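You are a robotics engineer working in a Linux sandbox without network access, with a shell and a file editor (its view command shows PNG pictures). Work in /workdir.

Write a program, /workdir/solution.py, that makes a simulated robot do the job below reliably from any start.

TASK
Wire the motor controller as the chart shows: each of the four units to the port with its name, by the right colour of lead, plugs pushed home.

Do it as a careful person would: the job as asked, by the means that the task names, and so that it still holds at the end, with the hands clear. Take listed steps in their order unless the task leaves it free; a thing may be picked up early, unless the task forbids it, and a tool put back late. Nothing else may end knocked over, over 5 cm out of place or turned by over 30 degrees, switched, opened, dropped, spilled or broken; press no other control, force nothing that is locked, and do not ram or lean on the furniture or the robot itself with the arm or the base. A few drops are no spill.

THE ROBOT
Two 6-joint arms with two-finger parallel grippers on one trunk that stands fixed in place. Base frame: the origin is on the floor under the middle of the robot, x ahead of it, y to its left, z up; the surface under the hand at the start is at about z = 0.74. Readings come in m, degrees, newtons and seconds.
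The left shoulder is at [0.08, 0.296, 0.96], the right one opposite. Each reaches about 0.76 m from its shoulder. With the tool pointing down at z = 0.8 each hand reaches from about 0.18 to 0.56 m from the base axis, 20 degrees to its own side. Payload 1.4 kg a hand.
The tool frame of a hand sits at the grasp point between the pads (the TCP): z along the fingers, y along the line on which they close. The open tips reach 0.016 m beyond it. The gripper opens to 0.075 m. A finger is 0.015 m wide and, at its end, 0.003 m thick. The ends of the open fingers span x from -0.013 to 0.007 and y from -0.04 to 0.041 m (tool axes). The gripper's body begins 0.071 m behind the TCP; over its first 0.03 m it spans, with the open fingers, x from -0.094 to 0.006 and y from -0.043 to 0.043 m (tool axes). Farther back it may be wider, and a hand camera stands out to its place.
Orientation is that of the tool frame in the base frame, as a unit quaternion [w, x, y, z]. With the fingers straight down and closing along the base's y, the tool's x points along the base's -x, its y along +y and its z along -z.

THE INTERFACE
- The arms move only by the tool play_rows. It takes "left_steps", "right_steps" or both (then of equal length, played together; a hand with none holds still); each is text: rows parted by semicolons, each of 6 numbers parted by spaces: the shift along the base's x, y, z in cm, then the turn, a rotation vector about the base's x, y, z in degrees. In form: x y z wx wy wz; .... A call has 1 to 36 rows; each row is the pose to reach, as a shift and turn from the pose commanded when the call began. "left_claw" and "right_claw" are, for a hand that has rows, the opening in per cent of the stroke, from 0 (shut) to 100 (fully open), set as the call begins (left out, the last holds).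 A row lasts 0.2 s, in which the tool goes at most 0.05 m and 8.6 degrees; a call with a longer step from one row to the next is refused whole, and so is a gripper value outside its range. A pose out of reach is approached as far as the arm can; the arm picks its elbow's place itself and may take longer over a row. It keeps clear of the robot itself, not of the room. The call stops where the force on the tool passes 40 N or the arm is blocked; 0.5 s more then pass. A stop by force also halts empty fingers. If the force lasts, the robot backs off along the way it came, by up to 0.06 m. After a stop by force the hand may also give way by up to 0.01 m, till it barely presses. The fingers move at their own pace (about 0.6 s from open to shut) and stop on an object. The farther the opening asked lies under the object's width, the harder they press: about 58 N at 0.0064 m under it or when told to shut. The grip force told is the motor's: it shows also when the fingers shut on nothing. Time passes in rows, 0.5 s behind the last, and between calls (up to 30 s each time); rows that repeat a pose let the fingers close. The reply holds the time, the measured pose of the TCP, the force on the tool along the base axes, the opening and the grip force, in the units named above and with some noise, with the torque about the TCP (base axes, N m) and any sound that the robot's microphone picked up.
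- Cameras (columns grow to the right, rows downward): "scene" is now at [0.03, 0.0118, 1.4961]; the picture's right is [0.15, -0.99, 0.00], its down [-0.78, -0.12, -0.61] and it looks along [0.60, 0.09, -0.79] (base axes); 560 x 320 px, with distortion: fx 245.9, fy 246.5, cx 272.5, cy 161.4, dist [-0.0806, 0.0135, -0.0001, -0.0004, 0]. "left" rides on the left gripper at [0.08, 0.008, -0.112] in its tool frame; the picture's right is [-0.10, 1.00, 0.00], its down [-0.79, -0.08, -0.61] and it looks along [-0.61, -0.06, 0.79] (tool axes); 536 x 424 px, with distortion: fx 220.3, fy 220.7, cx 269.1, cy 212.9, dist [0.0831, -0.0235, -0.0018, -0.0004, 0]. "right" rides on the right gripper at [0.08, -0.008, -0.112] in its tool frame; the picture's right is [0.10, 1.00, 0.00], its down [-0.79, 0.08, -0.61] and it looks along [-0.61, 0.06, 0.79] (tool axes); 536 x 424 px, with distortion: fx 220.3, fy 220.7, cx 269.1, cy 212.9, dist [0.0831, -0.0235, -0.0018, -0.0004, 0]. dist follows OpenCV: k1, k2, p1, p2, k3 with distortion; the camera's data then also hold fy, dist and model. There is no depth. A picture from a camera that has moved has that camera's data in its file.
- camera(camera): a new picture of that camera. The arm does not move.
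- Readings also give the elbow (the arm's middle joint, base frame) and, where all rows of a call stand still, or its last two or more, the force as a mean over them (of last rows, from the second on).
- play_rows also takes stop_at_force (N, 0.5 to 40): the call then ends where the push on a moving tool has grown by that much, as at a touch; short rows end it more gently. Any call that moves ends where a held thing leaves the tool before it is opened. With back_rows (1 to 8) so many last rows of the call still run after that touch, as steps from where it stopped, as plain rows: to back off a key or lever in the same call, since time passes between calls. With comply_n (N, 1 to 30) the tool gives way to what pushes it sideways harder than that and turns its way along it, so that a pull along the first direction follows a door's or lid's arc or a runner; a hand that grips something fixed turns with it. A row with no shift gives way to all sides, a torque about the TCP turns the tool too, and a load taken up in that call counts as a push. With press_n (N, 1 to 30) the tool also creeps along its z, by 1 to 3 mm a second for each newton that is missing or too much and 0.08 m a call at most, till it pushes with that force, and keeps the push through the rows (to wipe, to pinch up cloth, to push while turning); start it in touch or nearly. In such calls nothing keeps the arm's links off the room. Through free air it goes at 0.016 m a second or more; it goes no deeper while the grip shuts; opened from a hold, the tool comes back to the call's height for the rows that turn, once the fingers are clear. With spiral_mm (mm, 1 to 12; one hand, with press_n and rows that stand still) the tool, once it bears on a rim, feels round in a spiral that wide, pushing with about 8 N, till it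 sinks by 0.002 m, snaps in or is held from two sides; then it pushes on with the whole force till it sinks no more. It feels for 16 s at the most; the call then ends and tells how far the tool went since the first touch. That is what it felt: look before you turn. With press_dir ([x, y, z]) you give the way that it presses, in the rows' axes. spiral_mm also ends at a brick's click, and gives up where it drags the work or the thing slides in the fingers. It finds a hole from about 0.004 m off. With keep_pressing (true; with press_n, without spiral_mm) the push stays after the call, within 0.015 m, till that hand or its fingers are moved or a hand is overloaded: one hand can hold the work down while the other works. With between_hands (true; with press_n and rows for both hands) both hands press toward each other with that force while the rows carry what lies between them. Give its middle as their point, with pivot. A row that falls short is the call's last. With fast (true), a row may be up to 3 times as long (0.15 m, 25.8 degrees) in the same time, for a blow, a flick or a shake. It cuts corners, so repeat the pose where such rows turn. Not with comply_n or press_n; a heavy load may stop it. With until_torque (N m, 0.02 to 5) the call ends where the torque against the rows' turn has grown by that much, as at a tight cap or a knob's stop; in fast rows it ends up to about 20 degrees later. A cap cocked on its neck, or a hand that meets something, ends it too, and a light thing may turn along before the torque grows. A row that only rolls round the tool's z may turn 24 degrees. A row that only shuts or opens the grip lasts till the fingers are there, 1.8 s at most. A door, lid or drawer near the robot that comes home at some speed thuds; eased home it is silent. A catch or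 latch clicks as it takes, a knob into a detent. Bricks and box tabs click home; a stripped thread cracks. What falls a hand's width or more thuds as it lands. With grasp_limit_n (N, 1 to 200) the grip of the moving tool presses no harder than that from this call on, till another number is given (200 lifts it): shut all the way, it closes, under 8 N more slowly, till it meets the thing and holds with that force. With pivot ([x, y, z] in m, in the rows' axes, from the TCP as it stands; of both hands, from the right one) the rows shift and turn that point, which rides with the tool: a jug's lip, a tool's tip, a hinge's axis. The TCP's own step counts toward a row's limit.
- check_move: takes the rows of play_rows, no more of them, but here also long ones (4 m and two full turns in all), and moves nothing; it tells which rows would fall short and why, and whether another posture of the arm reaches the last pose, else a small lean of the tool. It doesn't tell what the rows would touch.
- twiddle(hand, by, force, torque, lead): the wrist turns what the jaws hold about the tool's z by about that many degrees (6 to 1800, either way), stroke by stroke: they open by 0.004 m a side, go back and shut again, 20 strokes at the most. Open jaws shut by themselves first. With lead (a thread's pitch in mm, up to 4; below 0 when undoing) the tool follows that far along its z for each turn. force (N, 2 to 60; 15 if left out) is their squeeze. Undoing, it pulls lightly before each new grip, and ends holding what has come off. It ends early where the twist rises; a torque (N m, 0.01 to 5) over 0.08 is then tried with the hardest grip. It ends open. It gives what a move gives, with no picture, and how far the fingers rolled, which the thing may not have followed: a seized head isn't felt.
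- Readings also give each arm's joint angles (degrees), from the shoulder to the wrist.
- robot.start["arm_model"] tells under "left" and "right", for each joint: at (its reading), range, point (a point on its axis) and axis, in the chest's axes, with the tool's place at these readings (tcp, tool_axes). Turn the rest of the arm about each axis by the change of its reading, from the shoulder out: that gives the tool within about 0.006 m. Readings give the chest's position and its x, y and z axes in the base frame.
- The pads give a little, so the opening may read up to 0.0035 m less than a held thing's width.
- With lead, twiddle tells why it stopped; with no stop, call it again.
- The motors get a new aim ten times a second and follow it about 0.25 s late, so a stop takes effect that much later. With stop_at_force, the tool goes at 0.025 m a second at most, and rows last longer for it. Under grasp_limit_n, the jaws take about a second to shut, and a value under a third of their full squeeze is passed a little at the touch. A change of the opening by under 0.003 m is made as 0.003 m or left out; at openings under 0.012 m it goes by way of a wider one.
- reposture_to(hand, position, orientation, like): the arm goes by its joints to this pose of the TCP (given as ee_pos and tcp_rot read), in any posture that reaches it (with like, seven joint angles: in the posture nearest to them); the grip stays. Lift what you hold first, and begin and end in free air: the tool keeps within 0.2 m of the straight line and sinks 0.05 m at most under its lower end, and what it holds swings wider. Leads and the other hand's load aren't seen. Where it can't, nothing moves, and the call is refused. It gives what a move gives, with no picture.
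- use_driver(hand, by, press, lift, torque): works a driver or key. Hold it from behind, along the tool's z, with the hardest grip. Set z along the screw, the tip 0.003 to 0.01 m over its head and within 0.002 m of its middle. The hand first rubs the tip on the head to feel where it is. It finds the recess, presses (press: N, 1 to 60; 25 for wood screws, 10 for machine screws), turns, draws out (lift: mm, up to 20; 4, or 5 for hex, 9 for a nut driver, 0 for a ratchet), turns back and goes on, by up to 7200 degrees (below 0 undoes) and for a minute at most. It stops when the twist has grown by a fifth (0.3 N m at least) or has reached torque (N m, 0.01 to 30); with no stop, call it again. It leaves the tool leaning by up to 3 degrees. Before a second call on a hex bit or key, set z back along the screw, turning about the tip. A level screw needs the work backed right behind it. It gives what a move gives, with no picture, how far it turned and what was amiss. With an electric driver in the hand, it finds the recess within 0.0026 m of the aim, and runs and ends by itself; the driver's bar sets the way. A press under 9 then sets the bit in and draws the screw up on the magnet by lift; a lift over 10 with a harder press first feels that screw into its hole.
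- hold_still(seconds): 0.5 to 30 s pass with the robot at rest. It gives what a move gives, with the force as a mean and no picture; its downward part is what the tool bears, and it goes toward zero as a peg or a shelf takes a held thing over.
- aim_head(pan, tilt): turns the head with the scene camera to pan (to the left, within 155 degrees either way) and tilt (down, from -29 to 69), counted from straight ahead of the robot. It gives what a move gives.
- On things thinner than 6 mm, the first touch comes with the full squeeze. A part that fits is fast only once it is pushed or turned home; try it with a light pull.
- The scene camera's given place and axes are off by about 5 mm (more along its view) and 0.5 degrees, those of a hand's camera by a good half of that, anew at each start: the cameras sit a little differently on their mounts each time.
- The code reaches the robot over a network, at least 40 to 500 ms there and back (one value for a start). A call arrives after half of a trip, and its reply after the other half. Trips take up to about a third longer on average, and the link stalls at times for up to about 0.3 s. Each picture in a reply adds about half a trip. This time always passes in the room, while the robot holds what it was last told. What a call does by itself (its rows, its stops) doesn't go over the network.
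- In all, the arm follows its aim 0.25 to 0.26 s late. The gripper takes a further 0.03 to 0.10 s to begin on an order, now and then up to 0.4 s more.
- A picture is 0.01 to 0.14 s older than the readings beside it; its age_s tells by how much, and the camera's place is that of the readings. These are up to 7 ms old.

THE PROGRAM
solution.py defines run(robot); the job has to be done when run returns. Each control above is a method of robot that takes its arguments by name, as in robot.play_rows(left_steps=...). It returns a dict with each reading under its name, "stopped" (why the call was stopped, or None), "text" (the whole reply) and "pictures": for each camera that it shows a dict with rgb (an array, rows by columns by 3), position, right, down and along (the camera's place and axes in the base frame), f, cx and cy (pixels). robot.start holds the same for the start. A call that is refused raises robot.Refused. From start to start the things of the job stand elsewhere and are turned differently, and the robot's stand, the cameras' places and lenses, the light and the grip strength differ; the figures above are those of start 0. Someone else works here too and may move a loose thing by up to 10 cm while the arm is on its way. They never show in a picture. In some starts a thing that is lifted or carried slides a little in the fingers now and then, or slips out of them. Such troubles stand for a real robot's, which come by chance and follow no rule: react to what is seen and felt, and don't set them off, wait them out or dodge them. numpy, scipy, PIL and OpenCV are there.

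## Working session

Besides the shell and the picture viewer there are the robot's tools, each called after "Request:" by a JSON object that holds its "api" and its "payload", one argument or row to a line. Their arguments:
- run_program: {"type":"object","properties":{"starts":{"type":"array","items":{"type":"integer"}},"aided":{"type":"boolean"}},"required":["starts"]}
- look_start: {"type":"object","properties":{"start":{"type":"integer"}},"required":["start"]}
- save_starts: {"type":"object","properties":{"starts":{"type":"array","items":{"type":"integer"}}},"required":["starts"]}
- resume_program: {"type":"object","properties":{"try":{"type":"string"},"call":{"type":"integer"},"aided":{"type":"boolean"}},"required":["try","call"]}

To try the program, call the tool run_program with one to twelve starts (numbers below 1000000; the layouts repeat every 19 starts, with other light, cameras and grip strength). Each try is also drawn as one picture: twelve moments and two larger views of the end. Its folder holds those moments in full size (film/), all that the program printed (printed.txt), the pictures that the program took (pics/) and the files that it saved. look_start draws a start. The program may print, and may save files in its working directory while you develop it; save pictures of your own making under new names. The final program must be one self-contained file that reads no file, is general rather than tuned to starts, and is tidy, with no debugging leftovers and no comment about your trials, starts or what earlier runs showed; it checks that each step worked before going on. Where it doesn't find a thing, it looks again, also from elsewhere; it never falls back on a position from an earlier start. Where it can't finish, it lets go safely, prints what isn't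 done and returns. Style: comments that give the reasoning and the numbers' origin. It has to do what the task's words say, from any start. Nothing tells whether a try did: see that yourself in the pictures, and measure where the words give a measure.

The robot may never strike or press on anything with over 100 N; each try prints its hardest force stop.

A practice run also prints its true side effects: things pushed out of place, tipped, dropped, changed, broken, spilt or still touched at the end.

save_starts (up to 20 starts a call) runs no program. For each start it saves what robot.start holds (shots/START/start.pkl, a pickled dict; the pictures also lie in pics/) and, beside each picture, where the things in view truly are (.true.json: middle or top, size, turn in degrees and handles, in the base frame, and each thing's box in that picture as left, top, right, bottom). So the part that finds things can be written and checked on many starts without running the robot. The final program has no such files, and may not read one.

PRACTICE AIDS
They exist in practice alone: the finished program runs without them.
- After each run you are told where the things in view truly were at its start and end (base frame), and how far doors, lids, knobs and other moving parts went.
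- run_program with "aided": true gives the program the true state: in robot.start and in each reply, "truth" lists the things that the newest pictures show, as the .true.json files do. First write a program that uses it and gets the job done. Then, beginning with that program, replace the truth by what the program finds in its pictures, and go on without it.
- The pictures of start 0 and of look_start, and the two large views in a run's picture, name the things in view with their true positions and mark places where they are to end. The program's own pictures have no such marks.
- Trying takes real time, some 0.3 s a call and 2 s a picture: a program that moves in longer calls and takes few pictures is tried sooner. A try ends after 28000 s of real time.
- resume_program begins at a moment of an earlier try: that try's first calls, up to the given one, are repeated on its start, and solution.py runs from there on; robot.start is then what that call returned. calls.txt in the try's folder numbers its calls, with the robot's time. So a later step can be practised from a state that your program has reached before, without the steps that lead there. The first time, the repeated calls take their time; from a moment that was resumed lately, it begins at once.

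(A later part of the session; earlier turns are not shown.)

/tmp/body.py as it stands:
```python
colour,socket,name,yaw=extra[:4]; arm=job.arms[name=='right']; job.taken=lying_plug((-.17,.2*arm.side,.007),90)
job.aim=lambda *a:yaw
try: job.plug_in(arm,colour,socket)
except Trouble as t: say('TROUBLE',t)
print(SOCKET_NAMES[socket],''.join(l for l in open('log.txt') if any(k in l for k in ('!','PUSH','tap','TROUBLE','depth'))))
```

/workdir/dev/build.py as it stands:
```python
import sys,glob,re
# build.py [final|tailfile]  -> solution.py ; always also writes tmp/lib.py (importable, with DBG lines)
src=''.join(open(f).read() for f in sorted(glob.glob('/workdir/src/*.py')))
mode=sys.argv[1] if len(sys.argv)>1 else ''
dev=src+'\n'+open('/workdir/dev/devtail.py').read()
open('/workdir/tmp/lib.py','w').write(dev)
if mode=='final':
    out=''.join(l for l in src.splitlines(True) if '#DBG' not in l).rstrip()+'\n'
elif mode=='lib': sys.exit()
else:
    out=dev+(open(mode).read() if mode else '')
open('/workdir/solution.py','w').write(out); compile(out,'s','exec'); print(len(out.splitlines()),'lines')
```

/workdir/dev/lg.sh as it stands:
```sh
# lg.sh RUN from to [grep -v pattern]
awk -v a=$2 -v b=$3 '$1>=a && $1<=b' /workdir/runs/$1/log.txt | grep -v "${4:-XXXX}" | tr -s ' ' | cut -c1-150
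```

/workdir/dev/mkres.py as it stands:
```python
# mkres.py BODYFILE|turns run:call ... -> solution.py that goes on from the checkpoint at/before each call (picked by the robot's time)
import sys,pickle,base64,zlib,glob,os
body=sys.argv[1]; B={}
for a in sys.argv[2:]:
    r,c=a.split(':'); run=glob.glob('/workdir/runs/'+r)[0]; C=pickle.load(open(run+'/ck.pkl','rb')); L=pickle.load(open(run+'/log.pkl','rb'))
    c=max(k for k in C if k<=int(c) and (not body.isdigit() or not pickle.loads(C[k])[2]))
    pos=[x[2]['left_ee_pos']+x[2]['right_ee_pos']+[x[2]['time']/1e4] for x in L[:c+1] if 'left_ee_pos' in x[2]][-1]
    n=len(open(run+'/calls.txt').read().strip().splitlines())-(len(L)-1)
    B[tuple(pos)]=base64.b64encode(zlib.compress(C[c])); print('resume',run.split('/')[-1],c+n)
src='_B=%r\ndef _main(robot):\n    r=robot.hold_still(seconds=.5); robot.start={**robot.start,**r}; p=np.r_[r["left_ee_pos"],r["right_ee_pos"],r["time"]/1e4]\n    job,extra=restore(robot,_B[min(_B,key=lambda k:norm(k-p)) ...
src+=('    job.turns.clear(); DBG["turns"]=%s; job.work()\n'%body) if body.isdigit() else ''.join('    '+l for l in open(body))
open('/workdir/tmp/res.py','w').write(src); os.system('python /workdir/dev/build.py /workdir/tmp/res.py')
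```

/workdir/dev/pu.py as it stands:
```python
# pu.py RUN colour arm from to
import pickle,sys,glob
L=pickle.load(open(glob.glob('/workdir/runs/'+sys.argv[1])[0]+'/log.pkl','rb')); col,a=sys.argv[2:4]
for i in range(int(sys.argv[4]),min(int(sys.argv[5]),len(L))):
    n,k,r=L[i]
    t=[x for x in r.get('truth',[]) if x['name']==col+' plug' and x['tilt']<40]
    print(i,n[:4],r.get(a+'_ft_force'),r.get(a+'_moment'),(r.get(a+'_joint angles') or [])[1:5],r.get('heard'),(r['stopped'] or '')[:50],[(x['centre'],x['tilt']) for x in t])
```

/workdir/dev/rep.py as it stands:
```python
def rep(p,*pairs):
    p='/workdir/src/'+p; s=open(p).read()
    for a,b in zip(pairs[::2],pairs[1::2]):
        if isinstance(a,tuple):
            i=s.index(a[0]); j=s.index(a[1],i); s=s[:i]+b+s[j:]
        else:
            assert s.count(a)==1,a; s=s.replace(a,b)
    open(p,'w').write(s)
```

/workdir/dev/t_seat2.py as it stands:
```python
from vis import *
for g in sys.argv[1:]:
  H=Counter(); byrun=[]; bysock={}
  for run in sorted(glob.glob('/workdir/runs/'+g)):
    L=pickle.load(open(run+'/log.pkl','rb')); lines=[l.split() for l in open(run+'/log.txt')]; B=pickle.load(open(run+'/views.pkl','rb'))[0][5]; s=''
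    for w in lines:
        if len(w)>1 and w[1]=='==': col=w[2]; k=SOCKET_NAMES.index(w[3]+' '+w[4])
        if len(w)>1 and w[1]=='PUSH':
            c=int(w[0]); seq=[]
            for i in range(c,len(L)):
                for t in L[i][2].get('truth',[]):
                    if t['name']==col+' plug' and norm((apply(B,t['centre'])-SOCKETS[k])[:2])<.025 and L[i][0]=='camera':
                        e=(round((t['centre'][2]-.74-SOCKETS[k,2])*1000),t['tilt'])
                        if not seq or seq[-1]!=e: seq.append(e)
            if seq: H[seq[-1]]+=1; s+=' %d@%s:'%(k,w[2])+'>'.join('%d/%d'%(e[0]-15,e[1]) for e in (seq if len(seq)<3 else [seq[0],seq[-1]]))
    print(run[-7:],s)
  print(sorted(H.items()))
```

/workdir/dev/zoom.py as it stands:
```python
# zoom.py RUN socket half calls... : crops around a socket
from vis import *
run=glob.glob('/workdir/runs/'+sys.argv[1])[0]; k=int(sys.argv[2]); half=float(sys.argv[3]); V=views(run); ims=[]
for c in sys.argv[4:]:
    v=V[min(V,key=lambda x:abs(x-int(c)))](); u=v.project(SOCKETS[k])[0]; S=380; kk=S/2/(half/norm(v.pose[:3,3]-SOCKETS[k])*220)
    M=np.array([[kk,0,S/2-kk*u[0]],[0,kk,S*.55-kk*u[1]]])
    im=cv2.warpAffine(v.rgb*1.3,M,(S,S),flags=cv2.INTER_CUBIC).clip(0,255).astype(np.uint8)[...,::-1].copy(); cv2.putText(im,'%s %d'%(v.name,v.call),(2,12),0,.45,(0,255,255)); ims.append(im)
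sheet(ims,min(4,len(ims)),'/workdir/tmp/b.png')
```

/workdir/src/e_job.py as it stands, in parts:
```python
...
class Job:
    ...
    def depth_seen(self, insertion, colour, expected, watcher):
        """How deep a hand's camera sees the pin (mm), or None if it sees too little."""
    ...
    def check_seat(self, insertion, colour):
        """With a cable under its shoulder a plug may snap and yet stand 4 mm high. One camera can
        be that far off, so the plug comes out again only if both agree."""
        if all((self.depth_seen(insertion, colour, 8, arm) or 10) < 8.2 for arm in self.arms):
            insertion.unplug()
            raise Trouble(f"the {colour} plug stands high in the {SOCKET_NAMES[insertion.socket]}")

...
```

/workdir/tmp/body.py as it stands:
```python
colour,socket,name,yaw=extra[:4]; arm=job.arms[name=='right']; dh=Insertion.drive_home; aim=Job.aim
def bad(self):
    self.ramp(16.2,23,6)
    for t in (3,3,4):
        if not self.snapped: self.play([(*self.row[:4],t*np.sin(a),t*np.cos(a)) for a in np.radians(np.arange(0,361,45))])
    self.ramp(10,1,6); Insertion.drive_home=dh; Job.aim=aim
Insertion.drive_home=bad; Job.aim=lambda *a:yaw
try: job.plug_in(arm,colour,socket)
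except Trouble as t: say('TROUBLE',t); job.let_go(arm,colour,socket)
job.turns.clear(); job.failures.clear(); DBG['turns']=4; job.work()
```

Request:
{"api": "resume_program", "payload": {
  "try": "042_start61",
  "call": 231,
  "aided": true
}}

```text
start 61: the program ran to its end; ended at 428 s after 7 calls; force stops 0; side effects: yellow lead a is still touched; picture: runs/053_start61/film.png
truly, at the start (base frame, m): yellow lead middle [0.412, -0.041, 0.747]; yellow plug middle [0.457, 0.198, 0.748], turned 15.0 degrees; yellow plug middle [0.362, -0.281, 0.747], turned -162.0 degrees; red lead middle [0.384, -0.047, 0.743]; red plug middle [0.341, 0.21, 0.747], turned 6.0 degrees; red plug middle [0.43, -0.304, 0.747], turned 14.0 degrees; blue lead middle [0.459, 0.189, 0.743]; blue plug middle [0.456, 0.453, 0.747], turned 9.0 degrees; blue plug middle [0.463, -0.076, 0.747], turned 173.0 degrees; green lead middle [0.416, 0.075, 0.743]; green plug middle [0.397, 0.339, 0.747], turned 15.0 degrees; green plug middle [0.435, -0.189, 0.747], turned 12.0 degrees
truly, at the end (base frame, m): yellow lead middle [0.541, 0.173, 0.831]; yellow plug middle [0.539, 0.367, 0.799], turned -149.0 degrees; yellow plug middle [0.533, 0.086, 0.815], turned 121.0 degrees; red lead middle [0.383, -0.047, 0.743]; red plug middle [0.341, 0.21, 0.747], turned 6.0 degrees; red plug middle [0.431, -0.305, 0.747], turned 10.0 degrees; blue lead middle [0.459, 0.189, 0.743]; blue plug middle [0.456, 0.453, 0.747], turned 8.0 degrees; blue plug middle [0.462, -0.076, 0.747], turned 174.0 degrees; green lead middle [0.51, -0.023, 0.812]; green plug middle [0.533, 0.034, 0.815], turned -28.0 degrees; green plug middle [0.527, -0.13, 0.795], turned -71.0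 degrees; wiring chart middle [0.743, 0.085, 0.873], turned -102.0 degrees
on.yaw, *aim) #DBG
    ~~~~~~~~~~^^^^^^^^^^^^^^^^^^^^^^^^^^^^^^^^^^^^^^^^^^^^^^^^^^^^^
  File "solution.py", line 1575, in checkpoint
    _CK[len(_LOG)-1]=_pk.dumps((st(job),[st(a) for a in job.arms],extra)); job.link.robot=r; _pk.dump(_CK,open('ck.pkl','wb'))
                     ~~~~~~~~~^^^^^^^^^^^^^^^^^^^^^^^^^^^^^^^^^^^^^^^^^^^
AttributeError: Can't get local object '_main.<locals>.<lambda>'
```

Request:
{"api": "resume_program", "payload": {
  "try": "034_start50",
  "call": 309,
  "aided": true
}}

```text
start 50: the program ran to its end; ended at 656 s after 7 calls; force stops 0; side effects: blue lead b is still touched; picture: runs/054_start50/film.png
truly, at the start (base frame, m): yellow lead middle [0.405, 0.047, 0.743]; yellow plug middle [0.4, 0.312, 0.747], turned 173.0 degrees; yellow plug middle [0.409, -0.217, 0.747], turned 9.0 degrees; red lead middle [0.299, -0.016, 0.743]; red plug middle [0.313, 0.249, 0.747], turned 169.0 degrees; red plug middle [0.286, -0.28, 0.747], turned 5.0 degrees; blue lead middle [0.351, 0.032, 0.743]; blue plug middle [0.356, 0.297, 0.747], turned 7.0 degrees; blue plug middle [0.347, -0.233, 0.747], turned 171.0 degrees; green lead middle [0.441, 0.04, 0.743]; green plug middle [0.441, 0.305, 0.747], turned 8.0 degrees; green plug middle [0.441, -0.225, 0.747], turned 8.0 degrees
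truly, at the end (base frame, m): yellow lead middle [0.608, 0.177, 0.867]; yellow plug middle [0.527, 0.31, 0.79], turned -30.0 degrees; yellow plug middle [0.533, 0.036, 0.815], turned -152.0 degrees; red lead middle [0.299, -0.016, 0.743]; red plug middle [0.313, 0.249, 0.747], turned 169.0 degrees; red plug middle [0.286, -0.28, 0.747], turned 5.0 degrees; blue lead middle [0.476, 0.109, 0.807]; blue plug middle [0.354, 0.314, 0.748], turned 24.0 degrees; blue plug middle [0.54, -0.061, 0.825], turned -154.0 degrees; green lead middle [0.554, -0.067, 0.833]; green plug middle [0.533, -0.016, 0.815], turned -35.0 degrees; green plug middle [0.527, -0.18, 0.795], turned -77.0 degrees; wiring chart middle [0.739, 0.067, 0.873], turned -97.0 degrees
on.yaw, *aim) #DBG
    ~~~~~~~~~~^^^^^^^^^^^^^^^^^^^^^^^^^^^^^^^^^^^^^^^^^^^^^^^^^^^^^
  File "solution.py", line 1575, in checkpoint
    _CK[len(_LOG)-1]=_pk.dumps((st(job),[st(a) for a in job.arms],extra)); job.link.robot=r; _pk.dump(_CK,open('ck.pkl','wb'))
                     ~~~~~~~~~^^^^^^^^^^^^^^^^^^^^^^^^^^^^^^^^^^^^^^^^^^^
AttributeError: Can't get local object '_main.<locals>.<lambda>'
```

Request:
{"api": "resume_program", "payload": {
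  "try": "032_start41",
  "call": 318,
  "aided": true
}}

```text
start 41: the program ran to its end; ended at 520 s after 7 calls; force stops 0; side effects: red lead a is still touched; picture: runs/055_start41/film.png
truly, at the start (base frame, m): yellow lead middle [0.389, -0.062, 0.744]; yellow plug middle [0.465, 0.188, 0.75], turned -14.0 degrees; yellow plug middle [0.364, -0.324, 0.747], turned 169.0 degrees; red lead middle [0.308, 0.052, 0.743]; red plug middle [0.316, 0.317, 0.747], turned 170.0 degrees; red plug middle [0.302, -0.213, 0.747], turned 7.0 degrees; blue lead middle [0.397, -0.048, 0.744]; blue plug middle [0.358, 0.211, 0.747], turned 173.0 degrees; blue plug middle [0.427, -0.309, 0.747], turned 13.0 degrees; green lead middle [0.419, 0.097, 0.743]; green plug middle [0.406, 0.362, 0.747], turned 11.0 degrees; green plug middle [0.431, -0.167, 0.747], turned 11.0 degrees
truly, at the end (base frame, m): yellow lead middle [0.485, 0.153, 0.811]; yellow plug middle [0.527, 0.31, 0.79], turned -168.0 degrees; yellow plug middle [0.533, 0.036, 0.815], turned -145.0 degrees; red lead middle [0.457, -0.074, 0.8]; red plug middle [0.546, 0.088, 0.826], turned -25.0 degrees; red plug middle [0.295, -0.257, 0.747], turned 141.0 degrees; blue lead middle [0.518, 0.065, 0.829]; blue plug middle [0.463, 0.279, 0.748], turned -160.0 degrees; blue plug middle [0.533, -0.068, 0.815], turned -65.0 degrees; green lead middle [0.501, 0.098, 0.775]; green plug middle [0.541, -0.003, 0.808], turned 108.0 degrees; green plug middle [0.448, -0.038, 0.748], turned -162.0 degrees; wiring chart middle [0.747, -0.113, 0.873], turned -97.0 degrees
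on.yaw, *aim) #DBG
    ~~~~~~~~~~^^^^^^^^^^^^^^^^^^^^^^^^^^^^^^^^^^^^^^^^^^^^^^^^^^^^^
  File "solution.py", line 1575, in checkpoint
    _CK[len(_LOG)-1]=_pk.dumps((st(job),[st(a) for a in job.arms],extra)); job.link.robot=r; _pk.dump(_CK,open('ck.pkl','wb'))
                     ~~~~~~~~~^^^^^^^^^^^^^^^^^^^^^^^^^^^^^^^^^^^^^^^^^^^
AttributeError: Can't get local object '_main.<locals>.<lambda>'
```

```bash
cd /workdir/dev; sed -i 's/^job.aim=/Job.aim=/' /tmp/body.py; python mkaim.py /tmp/body.py 044_start74:93 042_start61:250 034_start50:330 | tail -3
```

```text
resume 044_start74 80
resume 042_start61 231
resume 034_start50 309
```

Request:
{"api": "resume_program", "payload": {
  "try": "044_start74",
  "call": 80,
  "aided": true
}}

```text
start 74: the program ran to its end; ended at 175 s after 23 calls; force stops 0; side effects: green lead a is still touched; picture: runs/056_start74/film.png
truly, at the start (base frame, m): yellow lead middle [0.388, -0.032, 0.744]; yellow plug middle [0.389, 0.23, 0.747], turned -174.0 degrees; yellow plug middle [0.379, -0.297, 0.747], turned 6.0 degrees; red lead middle [0.321, 0.012, 0.743]; red plug middle [0.311, 0.277, 0.747], turned 174.0 degrees; red plug middle [0.332, -0.253, 0.747], turned 10.0 degrees; blue lead middle [0.396, -0.036, 0.743]; blue plug middle [0.35, 0.223, 0.747], turned 8.0 degrees; blue plug middle [0.445, -0.294, 0.747], turned -178.0 degrees; green lead middle [0.421, 0.08, 0.744]; green plug middle [0.439, 0.343, 0.747], turned 5.0 degrees; green plug middle [0.363, -0.176, 0.747], turned 151.0 degrees
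truly, at the end (base frame, m): yellow lead middle [0.388, -0.032, 0.744]; yellow plug middle [0.389, 0.23, 0.747], turned -175.0 degrees; yellow plug middle [0.379, -0.297, 0.747], turned 6.0 degrees; red lead middle [0.321, 0.012, 0.743]; red plug middle [0.311, 0.277, 0.747], turned 174.0 degrees; red plug middle [0.332, -0.253, 0.747], turned 10.0 degrees; blue lead middle [0.396, -0.036, 0.743]; blue plug middle [0.35, 0.223, 0.747], turned 8.0 degrees; blue plug middle [0.445, -0.294, 0.747], turned -177.0 degrees; green lead middle [0.492, -0.037, 0.813]; green plug middle [0.532, -0.014, 0.838], turned -32.0 degrees; green plug middle [0.374, -0.168, 0.747], turned -5.0 degrees; wiring chart middle [0.755, -0.009, 0.873], turned -86.0 degrees
WHEEL port 16   depth 4.9 0.81
16   tap 0.7 0 [0.8 0.4 1.1] [-1.8 -0.1 -7.3] sunk 4.9
21   PUSH 23 [ -9.1   0.6 -22.3] [ 5. -4. 20.]
23 TROUBLE the plug does not snap into the WHEEL port
```

Request:
{"api": "resume_program", "payload": {
  "try": "042_start61",
  "call": 231,
  "aided": true
}}

```text
start 61: the program ran to its end; ended at 455 s after 22 calls; force stops 0; side effects: yellow lead a is still touched; picture: runs/057_start61/film.png
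truly, at the start (base frame, m): yellow lead middle [0.412, -0.041, 0.747]; yellow plug middle [0.457, 0.198, 0.748], turned 15.0 degrees; yellow plug middle [0.362, -0.281, 0.747], turned -162.0 degrees; red lead middle [0.384, -0.047, 0.743]; red plug middle [0.341, 0.21, 0.747], turned 6.0 degrees; red plug middle [0.43, -0.304, 0.747], turned 14.0 degrees; blue lead middle [0.459, 0.189, 0.743]; blue plug middle [0.456, 0.453, 0.747], turned 9.0 degrees; blue plug middle [0.463, -0.076, 0.747], turned 173.0 degrees; green lead middle [0.416, 0.075, 0.743]; green plug middle [0.397, 0.339, 0.747], turned 15.0 degrees; green plug middle [0.435, -0.189, 0.747], turned 12.0 degrees
truly, at the end (base frame, m): yellow lead middle [0.535, 0.171, 0.837]; yellow plug middle [0.523, 0.362, 0.812], turned -172.0 degrees; yellow plug middle [0.533, 0.086, 0.815], turned 120.0 degrees; red lead middle [0.383, -0.047, 0.743]; red plug middle [0.341, 0.21, 0.747], turned 6.0 degrees; blue lead middle [0.459, 0.189, 0.743]; blue plug middle [0.456, 0.453, 0.747], turned 8.0 degrees; blue plug middle [0.462, -0.076, 0.747], turned 174.0 degrees; green lead middle [0.51, -0.023, 0.812]; wiring chart middle [0.743, 0.085, 0.873], turned -102.0 degrees
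LAMP unit 15   depth 4.4 1.0
15   tap 0.7 0 [0.8 0.  0.5] [ 0.6 -0.6 -6.1] sunk 4.4
20   PUSH 23 [ -7.    0.7 -21.3] [ 6.  0. 22.]
22 TROUBLE the plug does not snap into the LAMP unit
```

Request:
{"api": "resume_program", "payload": {
  "try": "034_start50",
  "call": 309,
  "aided": true
}}

```text
start 50: the program ran to its end; ended at 689 s after 24 calls; force stops 0; side effects: blue lead b is still touched; picture: runs/058_start50/film.png
truly, at the start (base frame, m): yellow lead middle [0.405, 0.047, 0.743]; yellow plug middle [0.4, 0.312, 0.747], turned 173.0 degrees; yellow plug middle [0.409, -0.217, 0.747], turned 9.0 degrees; red lead middle [0.299, -0.016, 0.743]; red plug middle [0.313, 0.249, 0.747], turned 169.0 degrees; red plug middle [0.286, -0.28, 0.747], turned 5.0 degrees; blue lead middle [0.351, 0.032, 0.743]; blue plug middle [0.356, 0.297, 0.747], turned 7.0 degrees; blue plug middle [0.347, -0.233, 0.747], turned 171.0 degrees; green lead middle [0.441, 0.04, 0.743]; green plug middle [0.441, 0.305, 0.747], turned 8.0 degrees; green plug middle [0.441, -0.225, 0.747], turned 8.0 degrees
truly, at the end (base frame, m): yellow lead middle [0.608, 0.177, 0.867]; yellow plug middle [0.527, 0.31, 0.79], turned -30.0 degrees; yellow plug middle [0.533, 0.036, 0.815], turned -152.0 degrees; red lead middle [0.299, -0.016, 0.743]; red plug middle [0.313, 0.249, 0.747], turned 169.0 degrees; red plug middle [0.286, -0.28, 0.747], turned 5.0 degrees; blue lead middle [0.476, 0.107, 0.81]; blue plug middle [0.355, 0.314, 0.748], turned 25.0 degrees; blue plug middle [0.535, -0.069, 0.838], turned -154.0 degrees; green lead middle [0.554, -0.067, 0.833]; green plug middle [0.533, -0.016, 0.815], turned -35.0 degrees; green plug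 middle [0.527, -0.18, 0.795], turned -77.0 degrees; wiring chart middle [0.739, 0.067, 0.873], turned -97.0 degrees
KEYS port 17   depth 5.3 0.89
17   tap 0.7 0 [ 0.5 -0.3  1.4] [-2.4  0.4 -9.1] sunk 5.3
22   PUSH 23 [-10.6  -0.9 -23.3] [ 4.  2. 20.]
24 TROUBLE the plug does not snap into the KEYS port
```

```bash
cd /workdir/dev; cp ../tmp/final_v2.py ../solution.py; python zoom.py 056_start74 6 .04 16; cp ../tmp/b.png /tmp/1.png;  python zoom.py 057_start61 0 .04 15; cp ../tmp/b.png /tmp/2.png; python zoom.py 058_start50 7 .04 17; python -c "
import cv2,numpy as np
cv2.imwrite('../tmp/b.png',cv2.resize(np.hstack([cv2.imread(f) for f in ('/tmp/1.png','/tmp/2.png','../tmp/b.png')]+[cv2.imread('../tmp/c.png')[:,:760]]),None,fx=.8,fy=.8,interpolation=cv2.INTER_AREA))"
```

```text
(no output)
```

View /workdir/tmp/b.png

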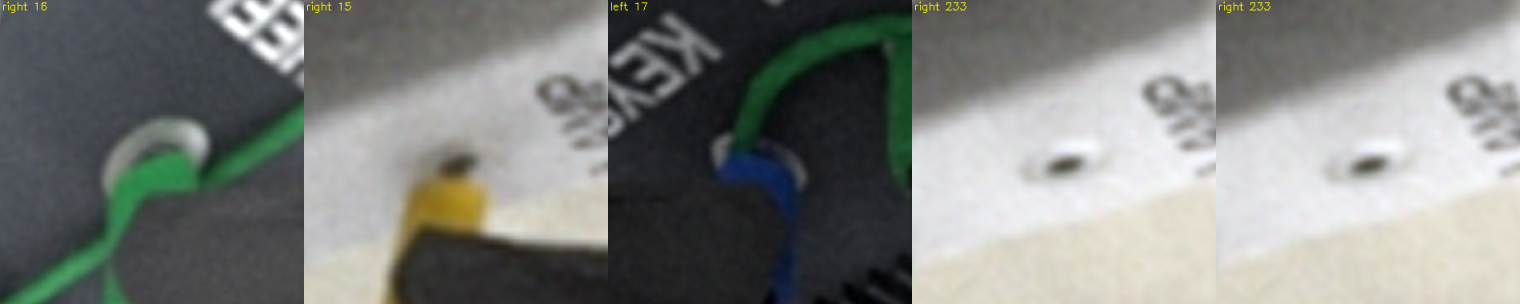

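```bash
cd /workdir/dev; python pu.py 057_start61 yellow left 10 22 | sed 's/(\[0.533, 0.086, 0.815\], [01])//' | cut -c1-140; sh lg.sh 042_start61 205 253 'look\|ring' | tail -22
```

```text
10 play [3.2, 0.0, -1.9] [-0.01, 0.03, 0.02] [30.2, 0.0, 132.2, -40.4] None  [([0.53, 0.362, 0.799], 14), ]
11 play [0.3, -0.2, 5.8] [0.03, 0.04, 0.02] [31.1, 0.0, 132.8, -42.5] None  [([0.531, 0.361, 0.798], 14), ]
12 play [1.9, -0.3, 5.7] [0.01, -0.04, 0.03] [31.6, 0.0, 132.5, -42.4] None  [([0.532, 0.36, 0.796], 12), ]
13 play [2.2, -1.0, 3.8] [0.08, -0.08, 0.04] [31.5, 0.0, 132.4, -42.3] None  [([0.532, 0.36, 0.796], 12), ]
14 play [0.9, -0.5, 10.0] [0.06, -0.1, 0.04] [31.7, 0.0, 132.8, -43.0] None  [([0.532, 0.36, 0.796], 12), ]
15 came None None [] None  [([0.532, 0.36, 0.796], 12), ]
16 play [-2.9, 0.0, 17.8] [-0.07, -0.01, -0.01] [32.9, 0.0, 133.1, -44.6] None  [([0.533, 0.36, 0.794], 15), ]
17 play [-4.3, -1.3, 20.7] [0.08, -0.23, 0.06] [33.4, 0.0, 133.5, -45.1] None  [([0.533, 0.36, 0.794], 16), ]
18 play [-1.1, -0.3, 17.0] [-0.02, -0.49, 0.01] [33.4, 0.0, 133.9, -45.9] None  [([0.532, 0.36, 0.794], 14), ]
19 play [3.9, -0.1, 18.2] [0.01, -0.34, 0.01] [33.5, 0.0, 133.9, -45.7] None  [([0.532, 0.361, 0.794], 14), ]
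20 play [6.0, 0.2, 22.2] [0.0, -0.25, 0.08] [34.1, 0.0, 134.1, -46.0] None  [([0.532, 0.361, 0.794], 14), ]
21 play [-10.8, -1.1, 6.4] [-0.02, -0.26, -0.01] [32.6, 0.0, 132.6, -44.4] None  [([0.532, 0.361, 0.794], 15), ]
214 survey r(-195,151,86) r(-109,-367,-81) y(-119,157,62) b(-74,-137,-88) b(-77,394,84) ev 6:0.46 2:0.47
214 == yellow LAMP unit
216 see [-115.6 156.2 7.1] az 66 el -0.1 [0.56]
217 grasp left plug [-118.1 150.8 15.2] az 66 el -58.0
221 lie 13.6 -1.1 [0.66 0.8 ] [-108.6 49.2 16.7] TRUE [-1. -0. 2.] tilt 90
224 near 0.02 [-0. -1.3 -1.8] 2.7 0.57 TRUE [-2. 2. -3.] tilt 90
226 near 0 [-0. 0.4 2. ] -0.0 0.57 TRUE [-2. -0. -2.] tilt 90
226 down [-0.1 -3. 0.1]
227 held 0.0141 [ 3.2 0. 10.6] az 0 el 31.7
231 yaw 7 7 post [-14.5 72.2 189.4] az 41 el -45.3
233 fit [-0. -0.2 -0.2] [-0.1 -0. ] [0.64] TRUE [ 4. -0. -1.] tilt 14
233 fit [1.7 0.1 0.2] [-0. -0.] [0.67 1. ] TRUE [ 2. -1. -0.] tilt 14
233 fit [0.8 0.2 0.6] [-0.1 -5.7] [0.71 1. ] TRUE [ 2. -1. 0.] tilt 14
246 fit [2.3 0. 2.1] [ 0. -0.] [0.71] TRUE [ 1. -1. 1.] tilt 10
246 depth 5.3 0.71
246 tap 0.7 0 [ 1. -0.1 1.9] [-0.6 -0.3 -7.1] sunk 5.3155540680854125
251 PUSH 25 [ -9.1 0.7 -21.6] [ 4. -1. 24.]
253 TROUBLE the plug does not snap into the LAMP unit
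```

```bash
cd /workdir/dev; cat > /tmp/ed.py <<'E'
from rep import rep
rep('e_job.py','''        if all((self.depth_seen(insertion, colour, 8, arm) or 10) < 8.2 for arm in self.arms):
''','''        if max(self.depth_seen(insertion, colour, 8, arm) or 10 for arm in self.arms) < 8.2:
''')
E
python - < /tmp/ed.py; python build.py
```

```text
1585 lines
```

Request:
{"api": "run_program", "payload": {
  "starts": [76,77,78,79,81,82,86,92,93,94],
  "aided": true
}}

```text
start 76: the program ran to its end; ended at 822 s after 474 calls; force stops 0; side effects: none; picture: runs/059_start76/film.png
truly, at the start (base frame, m): yellow lead middle [0.403, 0.141, 0.743]; yellow plug middle [0.409, 0.406, 0.747], turned 171.0 degrees; yellow plug middle [0.397, -0.124, 0.747], turned 7.0 degrees; red lead middle [0.354, -0.012, 0.743]; red plug middle [0.299, 0.245, 0.747], turned 30.0 degrees; red plug middle [0.38, -0.275, 0.747], turned 176.0 degrees; blue lead middle [0.332, 0.069, 0.744]; blue plug middle [0.328, 0.33, 0.747], turned 14.0 degrees; blue plug middle [0.355, -0.186, 0.747], turned -161.0 degrees; green lead middle [0.451, -0.025, 0.743]; green plug middle [0.436, 0.238, 0.747], turned 13.0 degrees; green plug middle [0.483, -0.285, 0.747], turned 96.0 degrees
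truly, at the end (base frame, m): yellow lead middle [0.52, 0.231, 0.804]; yellow plug middle [0.527, 0.36, 0.79], turned 9.0 degrees; yellow plug middle [0.533, 0.086, 0.815], turned -146.0 degrees; red lead middle [0.574, -0.061, 0.875]; red plug middle [0.533, 0.138, 0.815], turned -16.0 degrees; red plug middle [0.527, -0.23, 0.805], turned 108.0 degrees; blue lead middle [0.5, 0.121, 0.798]; blue plug middle [0.527, 0.257, 0.785], turned 6.0 degrees; blue plug middle [0.533, -0.018, 0.815], turned -148.0 degrees; green lead middle [0.528, -0.078, 0.809]; green plug middle [0.533, 0.034, 0.815], turned -26.0 degrees; green plug middle [0.527, -0.13, 0.795], turned -166.0 degrees
All eight plugs are home.

start 77: the program ran to its end; ended at 830 s after 454 calls; force stops 0; side effects: none; picture: runs/059_start77/film.png
truly, at the start (base frame, m): yellow lead middle [0.384, 0.02, 0.743]; yellow plug middle [0.389, 0.285, 0.747], turned 170.0 degrees; yellow plug middle [0.381, -0.245, 0.747], turned 10.0 degrees; red lead middle [0.304, 0.082, 0.743]; red plug middle [0.33, 0.346, 0.747], turned 104.0 degrees; red plug middle [0.28, -0.182, 0.747], turned 4.0 degrees; blue lead middle [0.353, 0.168, 0.743]; blue plug middle [0.347, 0.431, 0.747], turned 12.0 degrees; blue plug middle [0.302, -0.088, 0.747], turned 147.0 degrees; green lead middle [0.419, 0.088, 0.743]; green plug middle [0.421, 0.353, 0.747], turned 7.0 degrees; green plug middle [0.416, -0.177, 0.747], turned 7.0 degrees
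truly, at the end (base frame, m): yellow lead middle [0.603, 0.231, 0.879]; yellow plug middle [0.528, 0.36, 0.79], turned -24.0 degrees; yellow plug middle [0.533, 0.086, 0.815], turned -148.0 degrees; red lead middle [0.57, -0.061, 0.887]; red plug middle [0.533, 0.138, 0.815], turned -19.0 degrees; red plug middle [0.527, -0.23, 0.805], turned 158.0 degrees; blue lead middle [0.499, 0.097, 0.809]; blue plug middle [0.527, 0.257, 0.785], turned -3.0 degrees; blue plug middle [0.533, -0.018, 0.815], turned 142.0 degrees; green lead middle [0.554, -0.009, 0.839]; green plug middle [0.533, 0.034, 0.815], turned -21.0 degrees; green plug middle [0.527, -0.13, 0.795], turned -38.0 degrees
All eight plugs are home.

start 78: the program ran to its end; ended at 811 s after 455 calls; force stops 0; side effects: none; picture: runs/059_start78/film.png
truly, at the start (base frame, m): yellow lead middle [0.408, -0.102, 0.743]; yellow plug middle [0.396, 0.162, 0.747], turned 174.0 degrees; yellow plug middle [0.42, -0.367, 0.747], turned 11.0 degrees; red lead middle [0.314, -0.152, 0.743]; red plug middle [0.296, 0.112, 0.747], turned 176.0 degrees; red plug middle [0.333, -0.416, 0.747], turned 12.0 degrees; blue lead middle [0.354, -0.022, 0.743]; blue plug middle [0.347, 0.242, 0.747], turned 10.0 degrees; blue plug middle [0.363, -0.287, 0.747], turned 174.0 degrees; green lead middle [0.428, 0.007, 0.743]; green plug middle [0.415, 0.272, 0.747], turned 11.0 degrees; green plug middle [0.441, -0.257, 0.747], turned 11.0 degrees
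truly, at the end (base frame, m): yellow lead middle [0.591, 0.104, 0.819]; yellow plug middle [0.528, 0.26, 0.79], turned -95.0 degrees; yellow plug middle [0.533, -0.014, 0.815], turned -149.0 degrees; red lead middle [0.576, -0.158, 0.885]; red plug middle [0.533, 0.038, 0.815], turned -29.0 degrees; red plug middle [0.527, -0.33, 0.805], turned 168.0 degrees; blue lead middle [0.506, 0.027, 0.799]; blue plug middle [0.528, 0.157, 0.786], turned 18.0 degrees; blue plug middle [0.533, -0.118, 0.815], turned -159.0 degrees; green lead middle [0.55, -0.09, 0.839]; green plug middle [0.533, -0.066, 0.815], turned -35.0 degrees; green plug middle [0.527, -0.23, 0.795], turned 18.0 degrees
All eight plugs are home.

start 79: the program ran to its end; ended at 871 s after 465 calls; force stops 0; side effects: none; picture: runs/059_start79/film.png
truly, at the start (base frame, m): yellow lead middle [0.389, -0.062, 0.744]; yellow plug middle [0.465, 0.188, 0.75], turned -14.0 degrees; yellow plug middle [0.364, -0.324, 0.747], turned 169.0 degrees; red lead middle [0.308, 0.052, 0.743]; red plug middle [0.316, 0.317, 0.747], turned 170.0 degrees; red plug middle [0.302, -0.213, 0.747], turned 7.0 degrees; blue lead middle [0.397, -0.048, 0.744]; blue plug middle [0.358, 0.211, 0.747], turned 173.0 degrees; blue plug middle [0.427, -0.309, 0.747], turned 13.0 degrees; green lead middle [0.419, 0.097, 0.743]; green plug middle [0.406, 0.362, 0.747], turned 11.0 degrees; green plug middle [0.431, -0.167, 0.747], turned 11.0 degrees
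truly, at the end (base frame, m): yellow lead middle [0.508, 0.136, 0.829]; yellow plug middle [0.527, 0.309, 0.79], turned 80.0 degrees; yellow plug middle [0.534, 0.036, 0.815], turned -63.0 degrees; red lead middle [0.547, -0.113, 0.874]; red plug middle [0.533, 0.088, 0.815], turned -25.0 degrees; red plug middle [0.527, -0.28, 0.805], turned 173.0 degrees; blue lead middle [0.565, 0.08, 0.832]; blue plug middle [0.527, 0.207, 0.785], turned -6.0 degrees; blue plug middle [0.533, -0.068, 0.816], turned -148.0 degrees; green lead middle [0.513, -0.025, 0.821]; green plug middle [0.533, -0.016, 0.817], turned -31.0 degrees; green plug middle [0.527, -0.18, 0.795], turned 29.0 degrees
All eight plugs are home.

start 81: the program ran to its end; ended at 1196 s after 642 calls; force stops 0; side effects: none; picture: runs/059_start81/film.png
truly, at the start (base frame, m): yellow lead middle [0.387, -0.095, 0.743]; yellow plug middle [0.421, 0.168, 0.747], turned 164.0 degrees; yellow plug middle [0.353, -0.358, 0.747], turned 1.0 degrees; red lead middle [0.305, -0.09, 0.743]; red plug middle [0.338, 0.173, 0.747], turned 1.0 degrees; red plug middle [0.272, -0.353, 0.747], turned 165.0 degrees; blue lead middle [0.378, 0.05, 0.743]; blue plug middle [0.403, 0.313, 0.747], turned 5.0 degrees; blue plug middle [0.308, -0.202, 0.747], turned 145.0 degrees; green lead middle [0.45, 0.106, 0.743]; green plug middle [0.463, 0.371, 0.747], turned 5.0 degrees; green plug middle [0.437, -0.158, 0.747], turned 5.0 degrees
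truly, at the end (base frame, m): yellow lead middle [0.518, 0.127, 0.818]; yellow plug middle [0.527, 0.31, 0.79], turned 174.0 degrees; yellow plug middle [0.533, 0.036, 0.815], turned -155.0 degrees; red lead middle [0.517, -0.081, 0.828]; red plug middle [0.533, 0.088, 0.815], turned -68.0 degrees; red plug middle [0.528, -0.28, 0.806], turned -90.0 degrees; blue lead middle [0.473, 0.05, 0.797]; blue plug middle [0.533, -0.068, 0.815], turned -159.0 degrees; green lead middle [0.497, -0.048, 0.808]; green plug middle [0.533, -0.016, 0.816], turned -34.0 degrees; green plug middle [0.527, -0.18, 0.795], turned -171.0 degrees
Setback: the plug does not snap into the PEDAL unit.
All eight plugs are home.

start 82: the program ran to its end; ended at 1201 s after 704 calls; force stops 0; side effects: none; picture: runs/059_start82/film.png
truly, at the start (base frame, m): yellow lead middle [0.42, -0.125, 0.743]; yellow plug middle [0.472, 0.134, 0.747], turned 143.0 degrees; yellow plug middle [0.368, -0.385, 0.747], turned -3.0 degrees; red lead middle [0.346, -0.048, 0.743]; red plug middle [0.329, 0.216, 0.747], turned 176.0 degrees; red plug middle [0.368, -0.312, 0.747], turned 12.0 degrees; blue lead middle [0.356, 0.118, 0.744]; blue plug middle [0.343, 0.381, 0.747], turned 9.0 degrees; blue plug middle [0.322, -0.139, 0.747], turned -22.0 degrees; green lead middle [0.428, 0.089, 0.743]; green plug middle [0.436, 0.354, 0.747], turned 6.0 degrees; green plug middle [0.423, -0.175, 0.747], turned 179.0 degrees
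truly, at the end (base frame, m): yellow lead middle [0.534, 0.182, 0.819]; yellow plug middle [0.527, 0.31, 0.791], turned -148.0 degrees; yellow plug middle [0.533, 0.036, 0.815], turned -152.0 degrees; red lead middle [0.569, -0.112, 0.887]; red plug middle [0.533, 0.088, 0.815], turned -21.0 degrees; red plug middle [0.527, -0.28, 0.805], turned 124.0 degrees; blue lead middle [0.604, 0.074, 0.852]; blue plug middle [0.527, 0.207, 0.786], turned -11.0 degrees; blue plug middle [0.533, -0.068, 0.815], turned -148.0 degrees; green lead middle [0.546, -0.032, 0.84]; green plug middle [0.533, -0.016, 0.815], turned -28.0 degrees; green plug middle [0.527, -0.18, 0.795], turned 115.0 degrees
All eight plugs are home.

start 86: the program ran to its end; ended at 838 s after 465 calls; force stops 0; side effects: none; picture: runs/059_start86/film.png
truly, at the start (base frame, m): yellow lead middle [0.428, -0.15, 0.743]; yellow plug middle [0.496, 0.095, 0.747], turned -50.0 degrees; yellow plug middle [0.425, -0.413, 0.747], turned 173.0 degrees; red lead middle [0.343, -0.172, 0.743]; red plug middle [0.321, 0.092, 0.747], turned 20.0 degrees; red plug middle [0.369, -0.436, 0.747], turned 176.0 degrees; blue lead middle [0.401, 0.078, 0.743]; blue plug middle [0.437, 0.34, 0.747], turned 36.0 degrees; blue plug middle [0.379, -0.185, 0.747], turned 41.0 degrees; green lead middle [0.424, -0.03, 0.746]; green plug middle [0.373, 0.215, 0.747], turned 23.0 degrees; green plug middle [0.321, -0.24, 0.748], turned 119.0 degrees
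truly, at the end (base frame, m): yellow lead middle [0.497, 0.081, 0.799]; yellow plug middle [0.527, 0.259, 0.791], turned -95.0 degrees; yellow plug middle [0.533, -0.014, 0.815], turned -149.0 degrees; red lead middle [0.534, -0.131, 0.846]; red plug middle [0.533, 0.038, 0.815], turned 109.0 degrees; red plug middle [0.527, -0.33, 0.805], turned 177.0 degrees; blue lead middle [0.609, 0.02, 0.851]; blue plug middle [0.527, 0.157, 0.785], turned -16.0 degrees; blue plug middle [0.533, -0.118, 0.815], turned 171.0 degrees; green lead middle [0.492, -0.1, 0.798]; green plug middle [0.533, -0.066, 0.815], turned 53.0 degrees; green plug middle [0.527, -0.23, 0.795], turned -71.0 degrees
All eight plugs are home.

start 92: the program ran to its end; ended at 2192 s after 1125 calls; force stops 0; side effects: none; picture: runs/059_start92/film.png
truly, at the start (base frame, m): yellow lead middle [0.403, -0.094, 0.744]; yellow plug middle [0.493, 0.147, 0.747], turned 137.0 degrees; yellow plug middle [0.37, -0.355, 0.747], turned 3.0 degrees; red lead middle [0.328, 0.11, 0.744]; red plug middle [0.321, 0.374, 0.747], turned 8.0 degrees; red plug middle [0.372, -0.15, 0.747], turned -168.0 degrees; blue lead middle [0.335, -0.041, 0.743]; blue plug middle [0.376, 0.221, 0.747], turned 0.0 degrees; blue plug middle [0.295, -0.303, 0.747], turned 161.0 degrees; green lead middle [0.413, 0.065, 0.743]; green plug middle [0.409, 0.329, 0.747], turned 9.0 degrees; green plug middle [0.416, -0.2, 0.747], turned 9.0 degrees
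truly, at the end (base frame, m): yellow lead middle [0.533, 0.122, 0.83]; yellow plug middle [0.527, 0.31, 0.79], turned 6.0 degrees; yellow plug middle [0.533, 0.036, 0.815], turned -153.0 degrees; red lead middle [0.523, -0.078, 0.833]; red plug middle [0.533, 0.088, 0.815], turned 67.0 degrees; red plug middle [0.528, -0.28, 0.805], turned 4.0 degrees; blue lead middle [0.502, 0.084, 0.796]; blue plug middle [0.527, 0.207, 0.785], turned 139.0 degrees; blue plug middle [0.533, -0.068, 0.816], turned 168.0 degrees; green lead middle [0.532, -0.029, 0.825]; green plug middle [0.533, -0.016, 0.815], turned -31.0 degrees; green plug middle [0.527, -0.18, 0.795], turned 28.0 degrees
Setback: the blue plug has moved.
Setback: stopped in row 5 (left hand): the held thing left the tool; the commanded pose is now the measured one.
Setback: the plug does not snap into the KEYS unit.
Setback: the blue plug is not where the fingers took it.
All eight plugs are home.

start 93: the program ran to its end; ended at 831 s after 451 calls; force stops 0; side effects: none; picture: runs/059_start93/film.png
truly, at the start (base frame, m): yellow lead middle [0.388, -0.033, 0.744]; yellow plug middle [0.389, 0.23, 0.747], turned -175.0 degrees; yellow plug middle [0.379, -0.297, 0.747], turned 6.0 degrees; red lead middle [0.321, 0.012, 0.743]; red plug middle [0.311, 0.276, 0.747], turned 174.0 degrees; red plug middle [0.332, -0.253, 0.747], turned 10.0 degrees; blue lead middle [0.395, -0.036, 0.743]; blue plug middle [0.35, 0.223, 0.747], turned 8.0 degrees; blue plug middle [0.445, -0.295, 0.747], turned -178.0 degrees; green lead middle [0.421, 0.079, 0.744]; green plug middle [0.439, 0.343, 0.747], turned 5.0 degrees; green plug middle [0.363, -0.176, 0.747], turned 151.0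 degrees
truly, at the end (base frame, m): yellow lead middle [0.504, 0.17, 0.807]; yellow plug middle [0.527, 0.31, 0.79], turned -59.0 degrees; yellow plug middle [0.533, 0.036, 0.815], turned -150.0 degrees; red lead middle [0.573, -0.109, 0.888]; red plug middle [0.533, 0.088, 0.815], turned -25.0 degrees; red plug middle [0.527, -0.28, 0.805], turned 152.0 degrees; blue lead middle [0.492, 0.069, 0.8]; blue plug middle [0.527, 0.207, 0.785], turned -10.0 degrees; blue plug middle [0.534, -0.067, 0.818], turned -149.0 degrees; green lead middle [0.554, -0.053, 0.834]; green plug middle [0.533, -0.016, 0.815], turned -32.0 degrees; green plug middle [0.527, -0.181, 0.795], turned -58.0 degrees
All eight plugs are home.

start 94: the program ran to its end; ended at 968 s after 511 calls; force stops 0; side effects: none; picture: runs/059_start94/film.png
truly, at the start (base frame, m): yellow lead middle [0.431, -0.086, 0.743]; yellow plug middle [0.479, 0.174, 0.747], turned 138.0 degrees; yellow plug middle [0.383, -0.347, 0.747], turned -2.0 degrees; red lead middle [0.35, -0.064, 0.743]; red plug middle [0.382, 0.199, 0.747], turned 165.0 degrees; red plug middle [0.319, -0.327, 0.747], turned 1.0 degrees; blue lead middle [0.33, 0.022, 0.743]; blue plug middle [0.361, 0.285, 0.747], turned 2.0 degrees; blue plug middle [0.3, -0.241, 0.747], turned 165.0 degrees; green lead middle [0.426, 0.163, 0.743]; green plug middle [0.41, 0.427, 0.747], turned 11.0 degrees; green plug middle [0.442, -0.102, 0.747], turned -168.0 degrees
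truly, at the end (base frame, m): yellow lead middle [0.509, 0.179, 0.811]; yellow plug middle [0.527, 0.36, 0.79], turned 5.0 degrees; yellow plug middle [0.533, 0.086, 0.815], turned -151.0 degrees; red lead middle [0.578, -0.034, 0.864]; red plug middle [0.534, 0.138, 0.815], turned 61.0 degrees; red plug middle [0.527, -0.23, 0.806], turned -173.0 degrees; blue lead middle [0.53, 0.133, 0.832]; blue plug middle [0.528, 0.257, 0.785], turned 87.0 degrees; blue plug middle [0.533, -0.018, 0.815], turned -151.0 degrees; green lead middle [0.539, 0.011, 0.836]; green plug middle [0.533, 0.034, 0.815], turned -27.0 degrees; green plug middle [0.527, -0.13, 0.795], turned 114.0 degrees
All eight plugs are home.
```

```bash
cd /workdir/dev; cp ../tmp/final_v2.py ../solution.py; python tr.py '059*'; python t_seat2.py '059*' | tail -1
```

```text
76 gp:t17 gu:L gu:t13 yp:t17 yu:t17 bp:t17 bu:t17 rp:t17 ru:t13 1252s
77 gp:t17 gu:t13 yp:t17 yu:t13 bu:t13 bp:t17 rp:t13 ru:t13 1235s
78 gp:t17 gu:t13 yp:t17 yu:t13 bp:t17 bu:t13 rp:t17 ru:t13 1226s
79 gp:t gu:t13 yp:t17 yu:L yu:t13 bp:t17 bu:t13 rp:t17 ru:t13 1552s
81 gp:L gp:t13 gu:t13 yp:t17 yu:t13 bp:t13 bu:t13 rp:L rp:t17 ru:Lx2 ru:ttt23!NOSNAP@538L ru: ru:t13 2557s
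82 gp:t13 gu:t13 yp:t17 yu:Dx4 yu:L yu:t13 bu:t13 bp:t17 rp:t13 ru:t13 1772s
86 gp:t13 gu:L gu:t13 yp:t13 yu:t13 bu:t17 bp:t13 ru:t13 rp:t13 1443s
92 gp:t17 gu:t13 yp:t17 yu:D yu:t13 bp:t13 bu:D bu:Lx2 bu:!MOVED@474 bu:L bu:!SLIP@534 rp:t13 ru:Dx4 ru:t13 bu:D bu:L bu:t23!NOSNAP@984L bu: bu:!FIT@1063L bu:t17 3578s
93 gp:t17 gu:t13 yp:t17 yu:t17 bp:t17 bu:t13 rp:t17 ru:t13 1326s
94 gp:t13 gu:t13 yp:t17 yu:D yu:L yu:t13 bp:t13 bu:t13 ru:t13 rp:t13 1572s
[((15, 0), 20), ((15, 1), 48), ((15, 2), 2), ((16, 1), 6), ((16, 2), 4), ((18, 4), 1)]
```

```bash
cd /workdir/dev; cmp ../tmp/final_v2.py ../solution.py; sh lg.sh 059_start79 85 112 'look\|ring\|fit' | head; python pu.py 059_start79 green left 97 106 | cut -c1-170; grep -A28 "== blue KEYS port" ../runs/059_start93/log.txt | grep -v "near\|look" | tr -s ' ' | cut -c1-110 | tail -16; ls ../runs/059_start93/pics | wc -l
```

```text
97 depth 4.0 1.0
97 tap 0.7 0 [-0.5 -0.9 0.4] [-2. 0.1 -7.4] sunk 4.0
102 ! play_rows stopped in row 3 (left hand): the arm was blocked; the commanded pose is now the measured one snap
109 survey r(-234,-220,-88) r(-213,308,85) y(-60,173,84) y(-174,-331,-90) g(-78,-171,-65) b(-111,-317,-80) b(-172,204,95) ev 6:0.48
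109 == green WHEEL unit
111 see [ -74.3 -172.9 7.1] az -69 el -0.1 [1.]
112 grasp right plug [ -76.4 -167.4 15.2] az -69 el -58.0
97 came None None [] None  [([0.533, -0.016, 0.822], 0)]
98 play [2.4, -1.1, 10.2] [-0.1, -0.25, -0.07] [35.7, 0.0, 113.5, -34.0] None  [([0.533, -0.016, 0.82], 0)]
99 play [6.9, -4.9, 12.2] [-0.16, -0.2, 0.01] [35.9, 0.0, 114.3, -34.7] None  [([0.533, -0.016, 0.82], 0)]
100 play [7.8, -5.2, 8.2] [-0.34, -0.4, -0.02] [36.0, 0.0, 114.4, -35.1] None  [([0.533, -0.016, 0.818], 1)]
101 play [7.8, -5.0, 10.3] [-0.37, -0.5, -0.05] [36.1, 0.0, 114.7, -35.5] None  [([0.533, -0.016, 0.818], 1)]
102 play [-5.3, 4.7, 6.3] [0.18, 0.17, 0.03] [36.2, 0.0, 114.7, -38.1] snap stopped in row 3 (left hand): the arm was blocked; [([0.533, -0.016, 0.817], 1)]
103 play [-4.3, 2.6, 1.9] [0.04, -0.05, 0.02] [36.2, 0.0, 114.7, -35.8] None  [([0.533, -0.016, 0.817], 1)]
104 play [3.7, -1.8, -2.2] [0.05, -0.02, 0.0] [30.8, 0.0, 120.1, -35.2] None  [([0.533, -0.016, 0.817], 1)]
105 play [3.8, -3.5, -2.5] [0.04, 0.07, 0.04] [16.7, 0.0, 133.9, -34.6] None  [([0.533, -0.016, 0.817], 1)]
282 yaw 27 27 post [ 20. 5.2 211.9] az -27 el -45.6
284 ring [[-0.1, -0.0], [0.0, 0.1]]
284 fit [ 0. -1.6 1. ] [-0.5 0. ] [0.62] TRUE [-3. 4. 1.] tilt 1
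284 fit [ 0.3 -0.3 0.2] [-0.1 -0. ] [0.6 0.88] TRUE [-3. 4. 1.] tilt 1
284 fit [0. 0. 0.2] [-0.1 -1.6] [0.6 0.88] TRUE [-3. 4. 1.] tilt 1
296 fit [-0.1 -0. 1.9] [ 0. -0.] [0.92] TRUE [-5. 4. 0.] tilt 1
296 depth 5.1 0.92
296 tap 0.7 0 [0.9 0.1 0.7] [-2.8 1.6 -8.1] sunk 5.1
298 ! play_rows None snap
300 PUSH 17 [-10.4 1. -24.7] [-3. 0. 21.]
302 fit [ 0.6 -0. 0.5] [ 0. -0.] [0.76] TRUE [-5. 4. -0.] tilt 2
302 depth 8.5 0.76
303 fit [-0. -0.2 2.6] [0. 0.] [0.6] TRUE [-4. 4. 2.] tilt 2
303 depth 10.6 0.6
310 survey r(-201,-266,-85) r(-230,265,90) b(-196,231,91) ev 2:0.48 6:0.50
310 == blue KEYS unit
230
```

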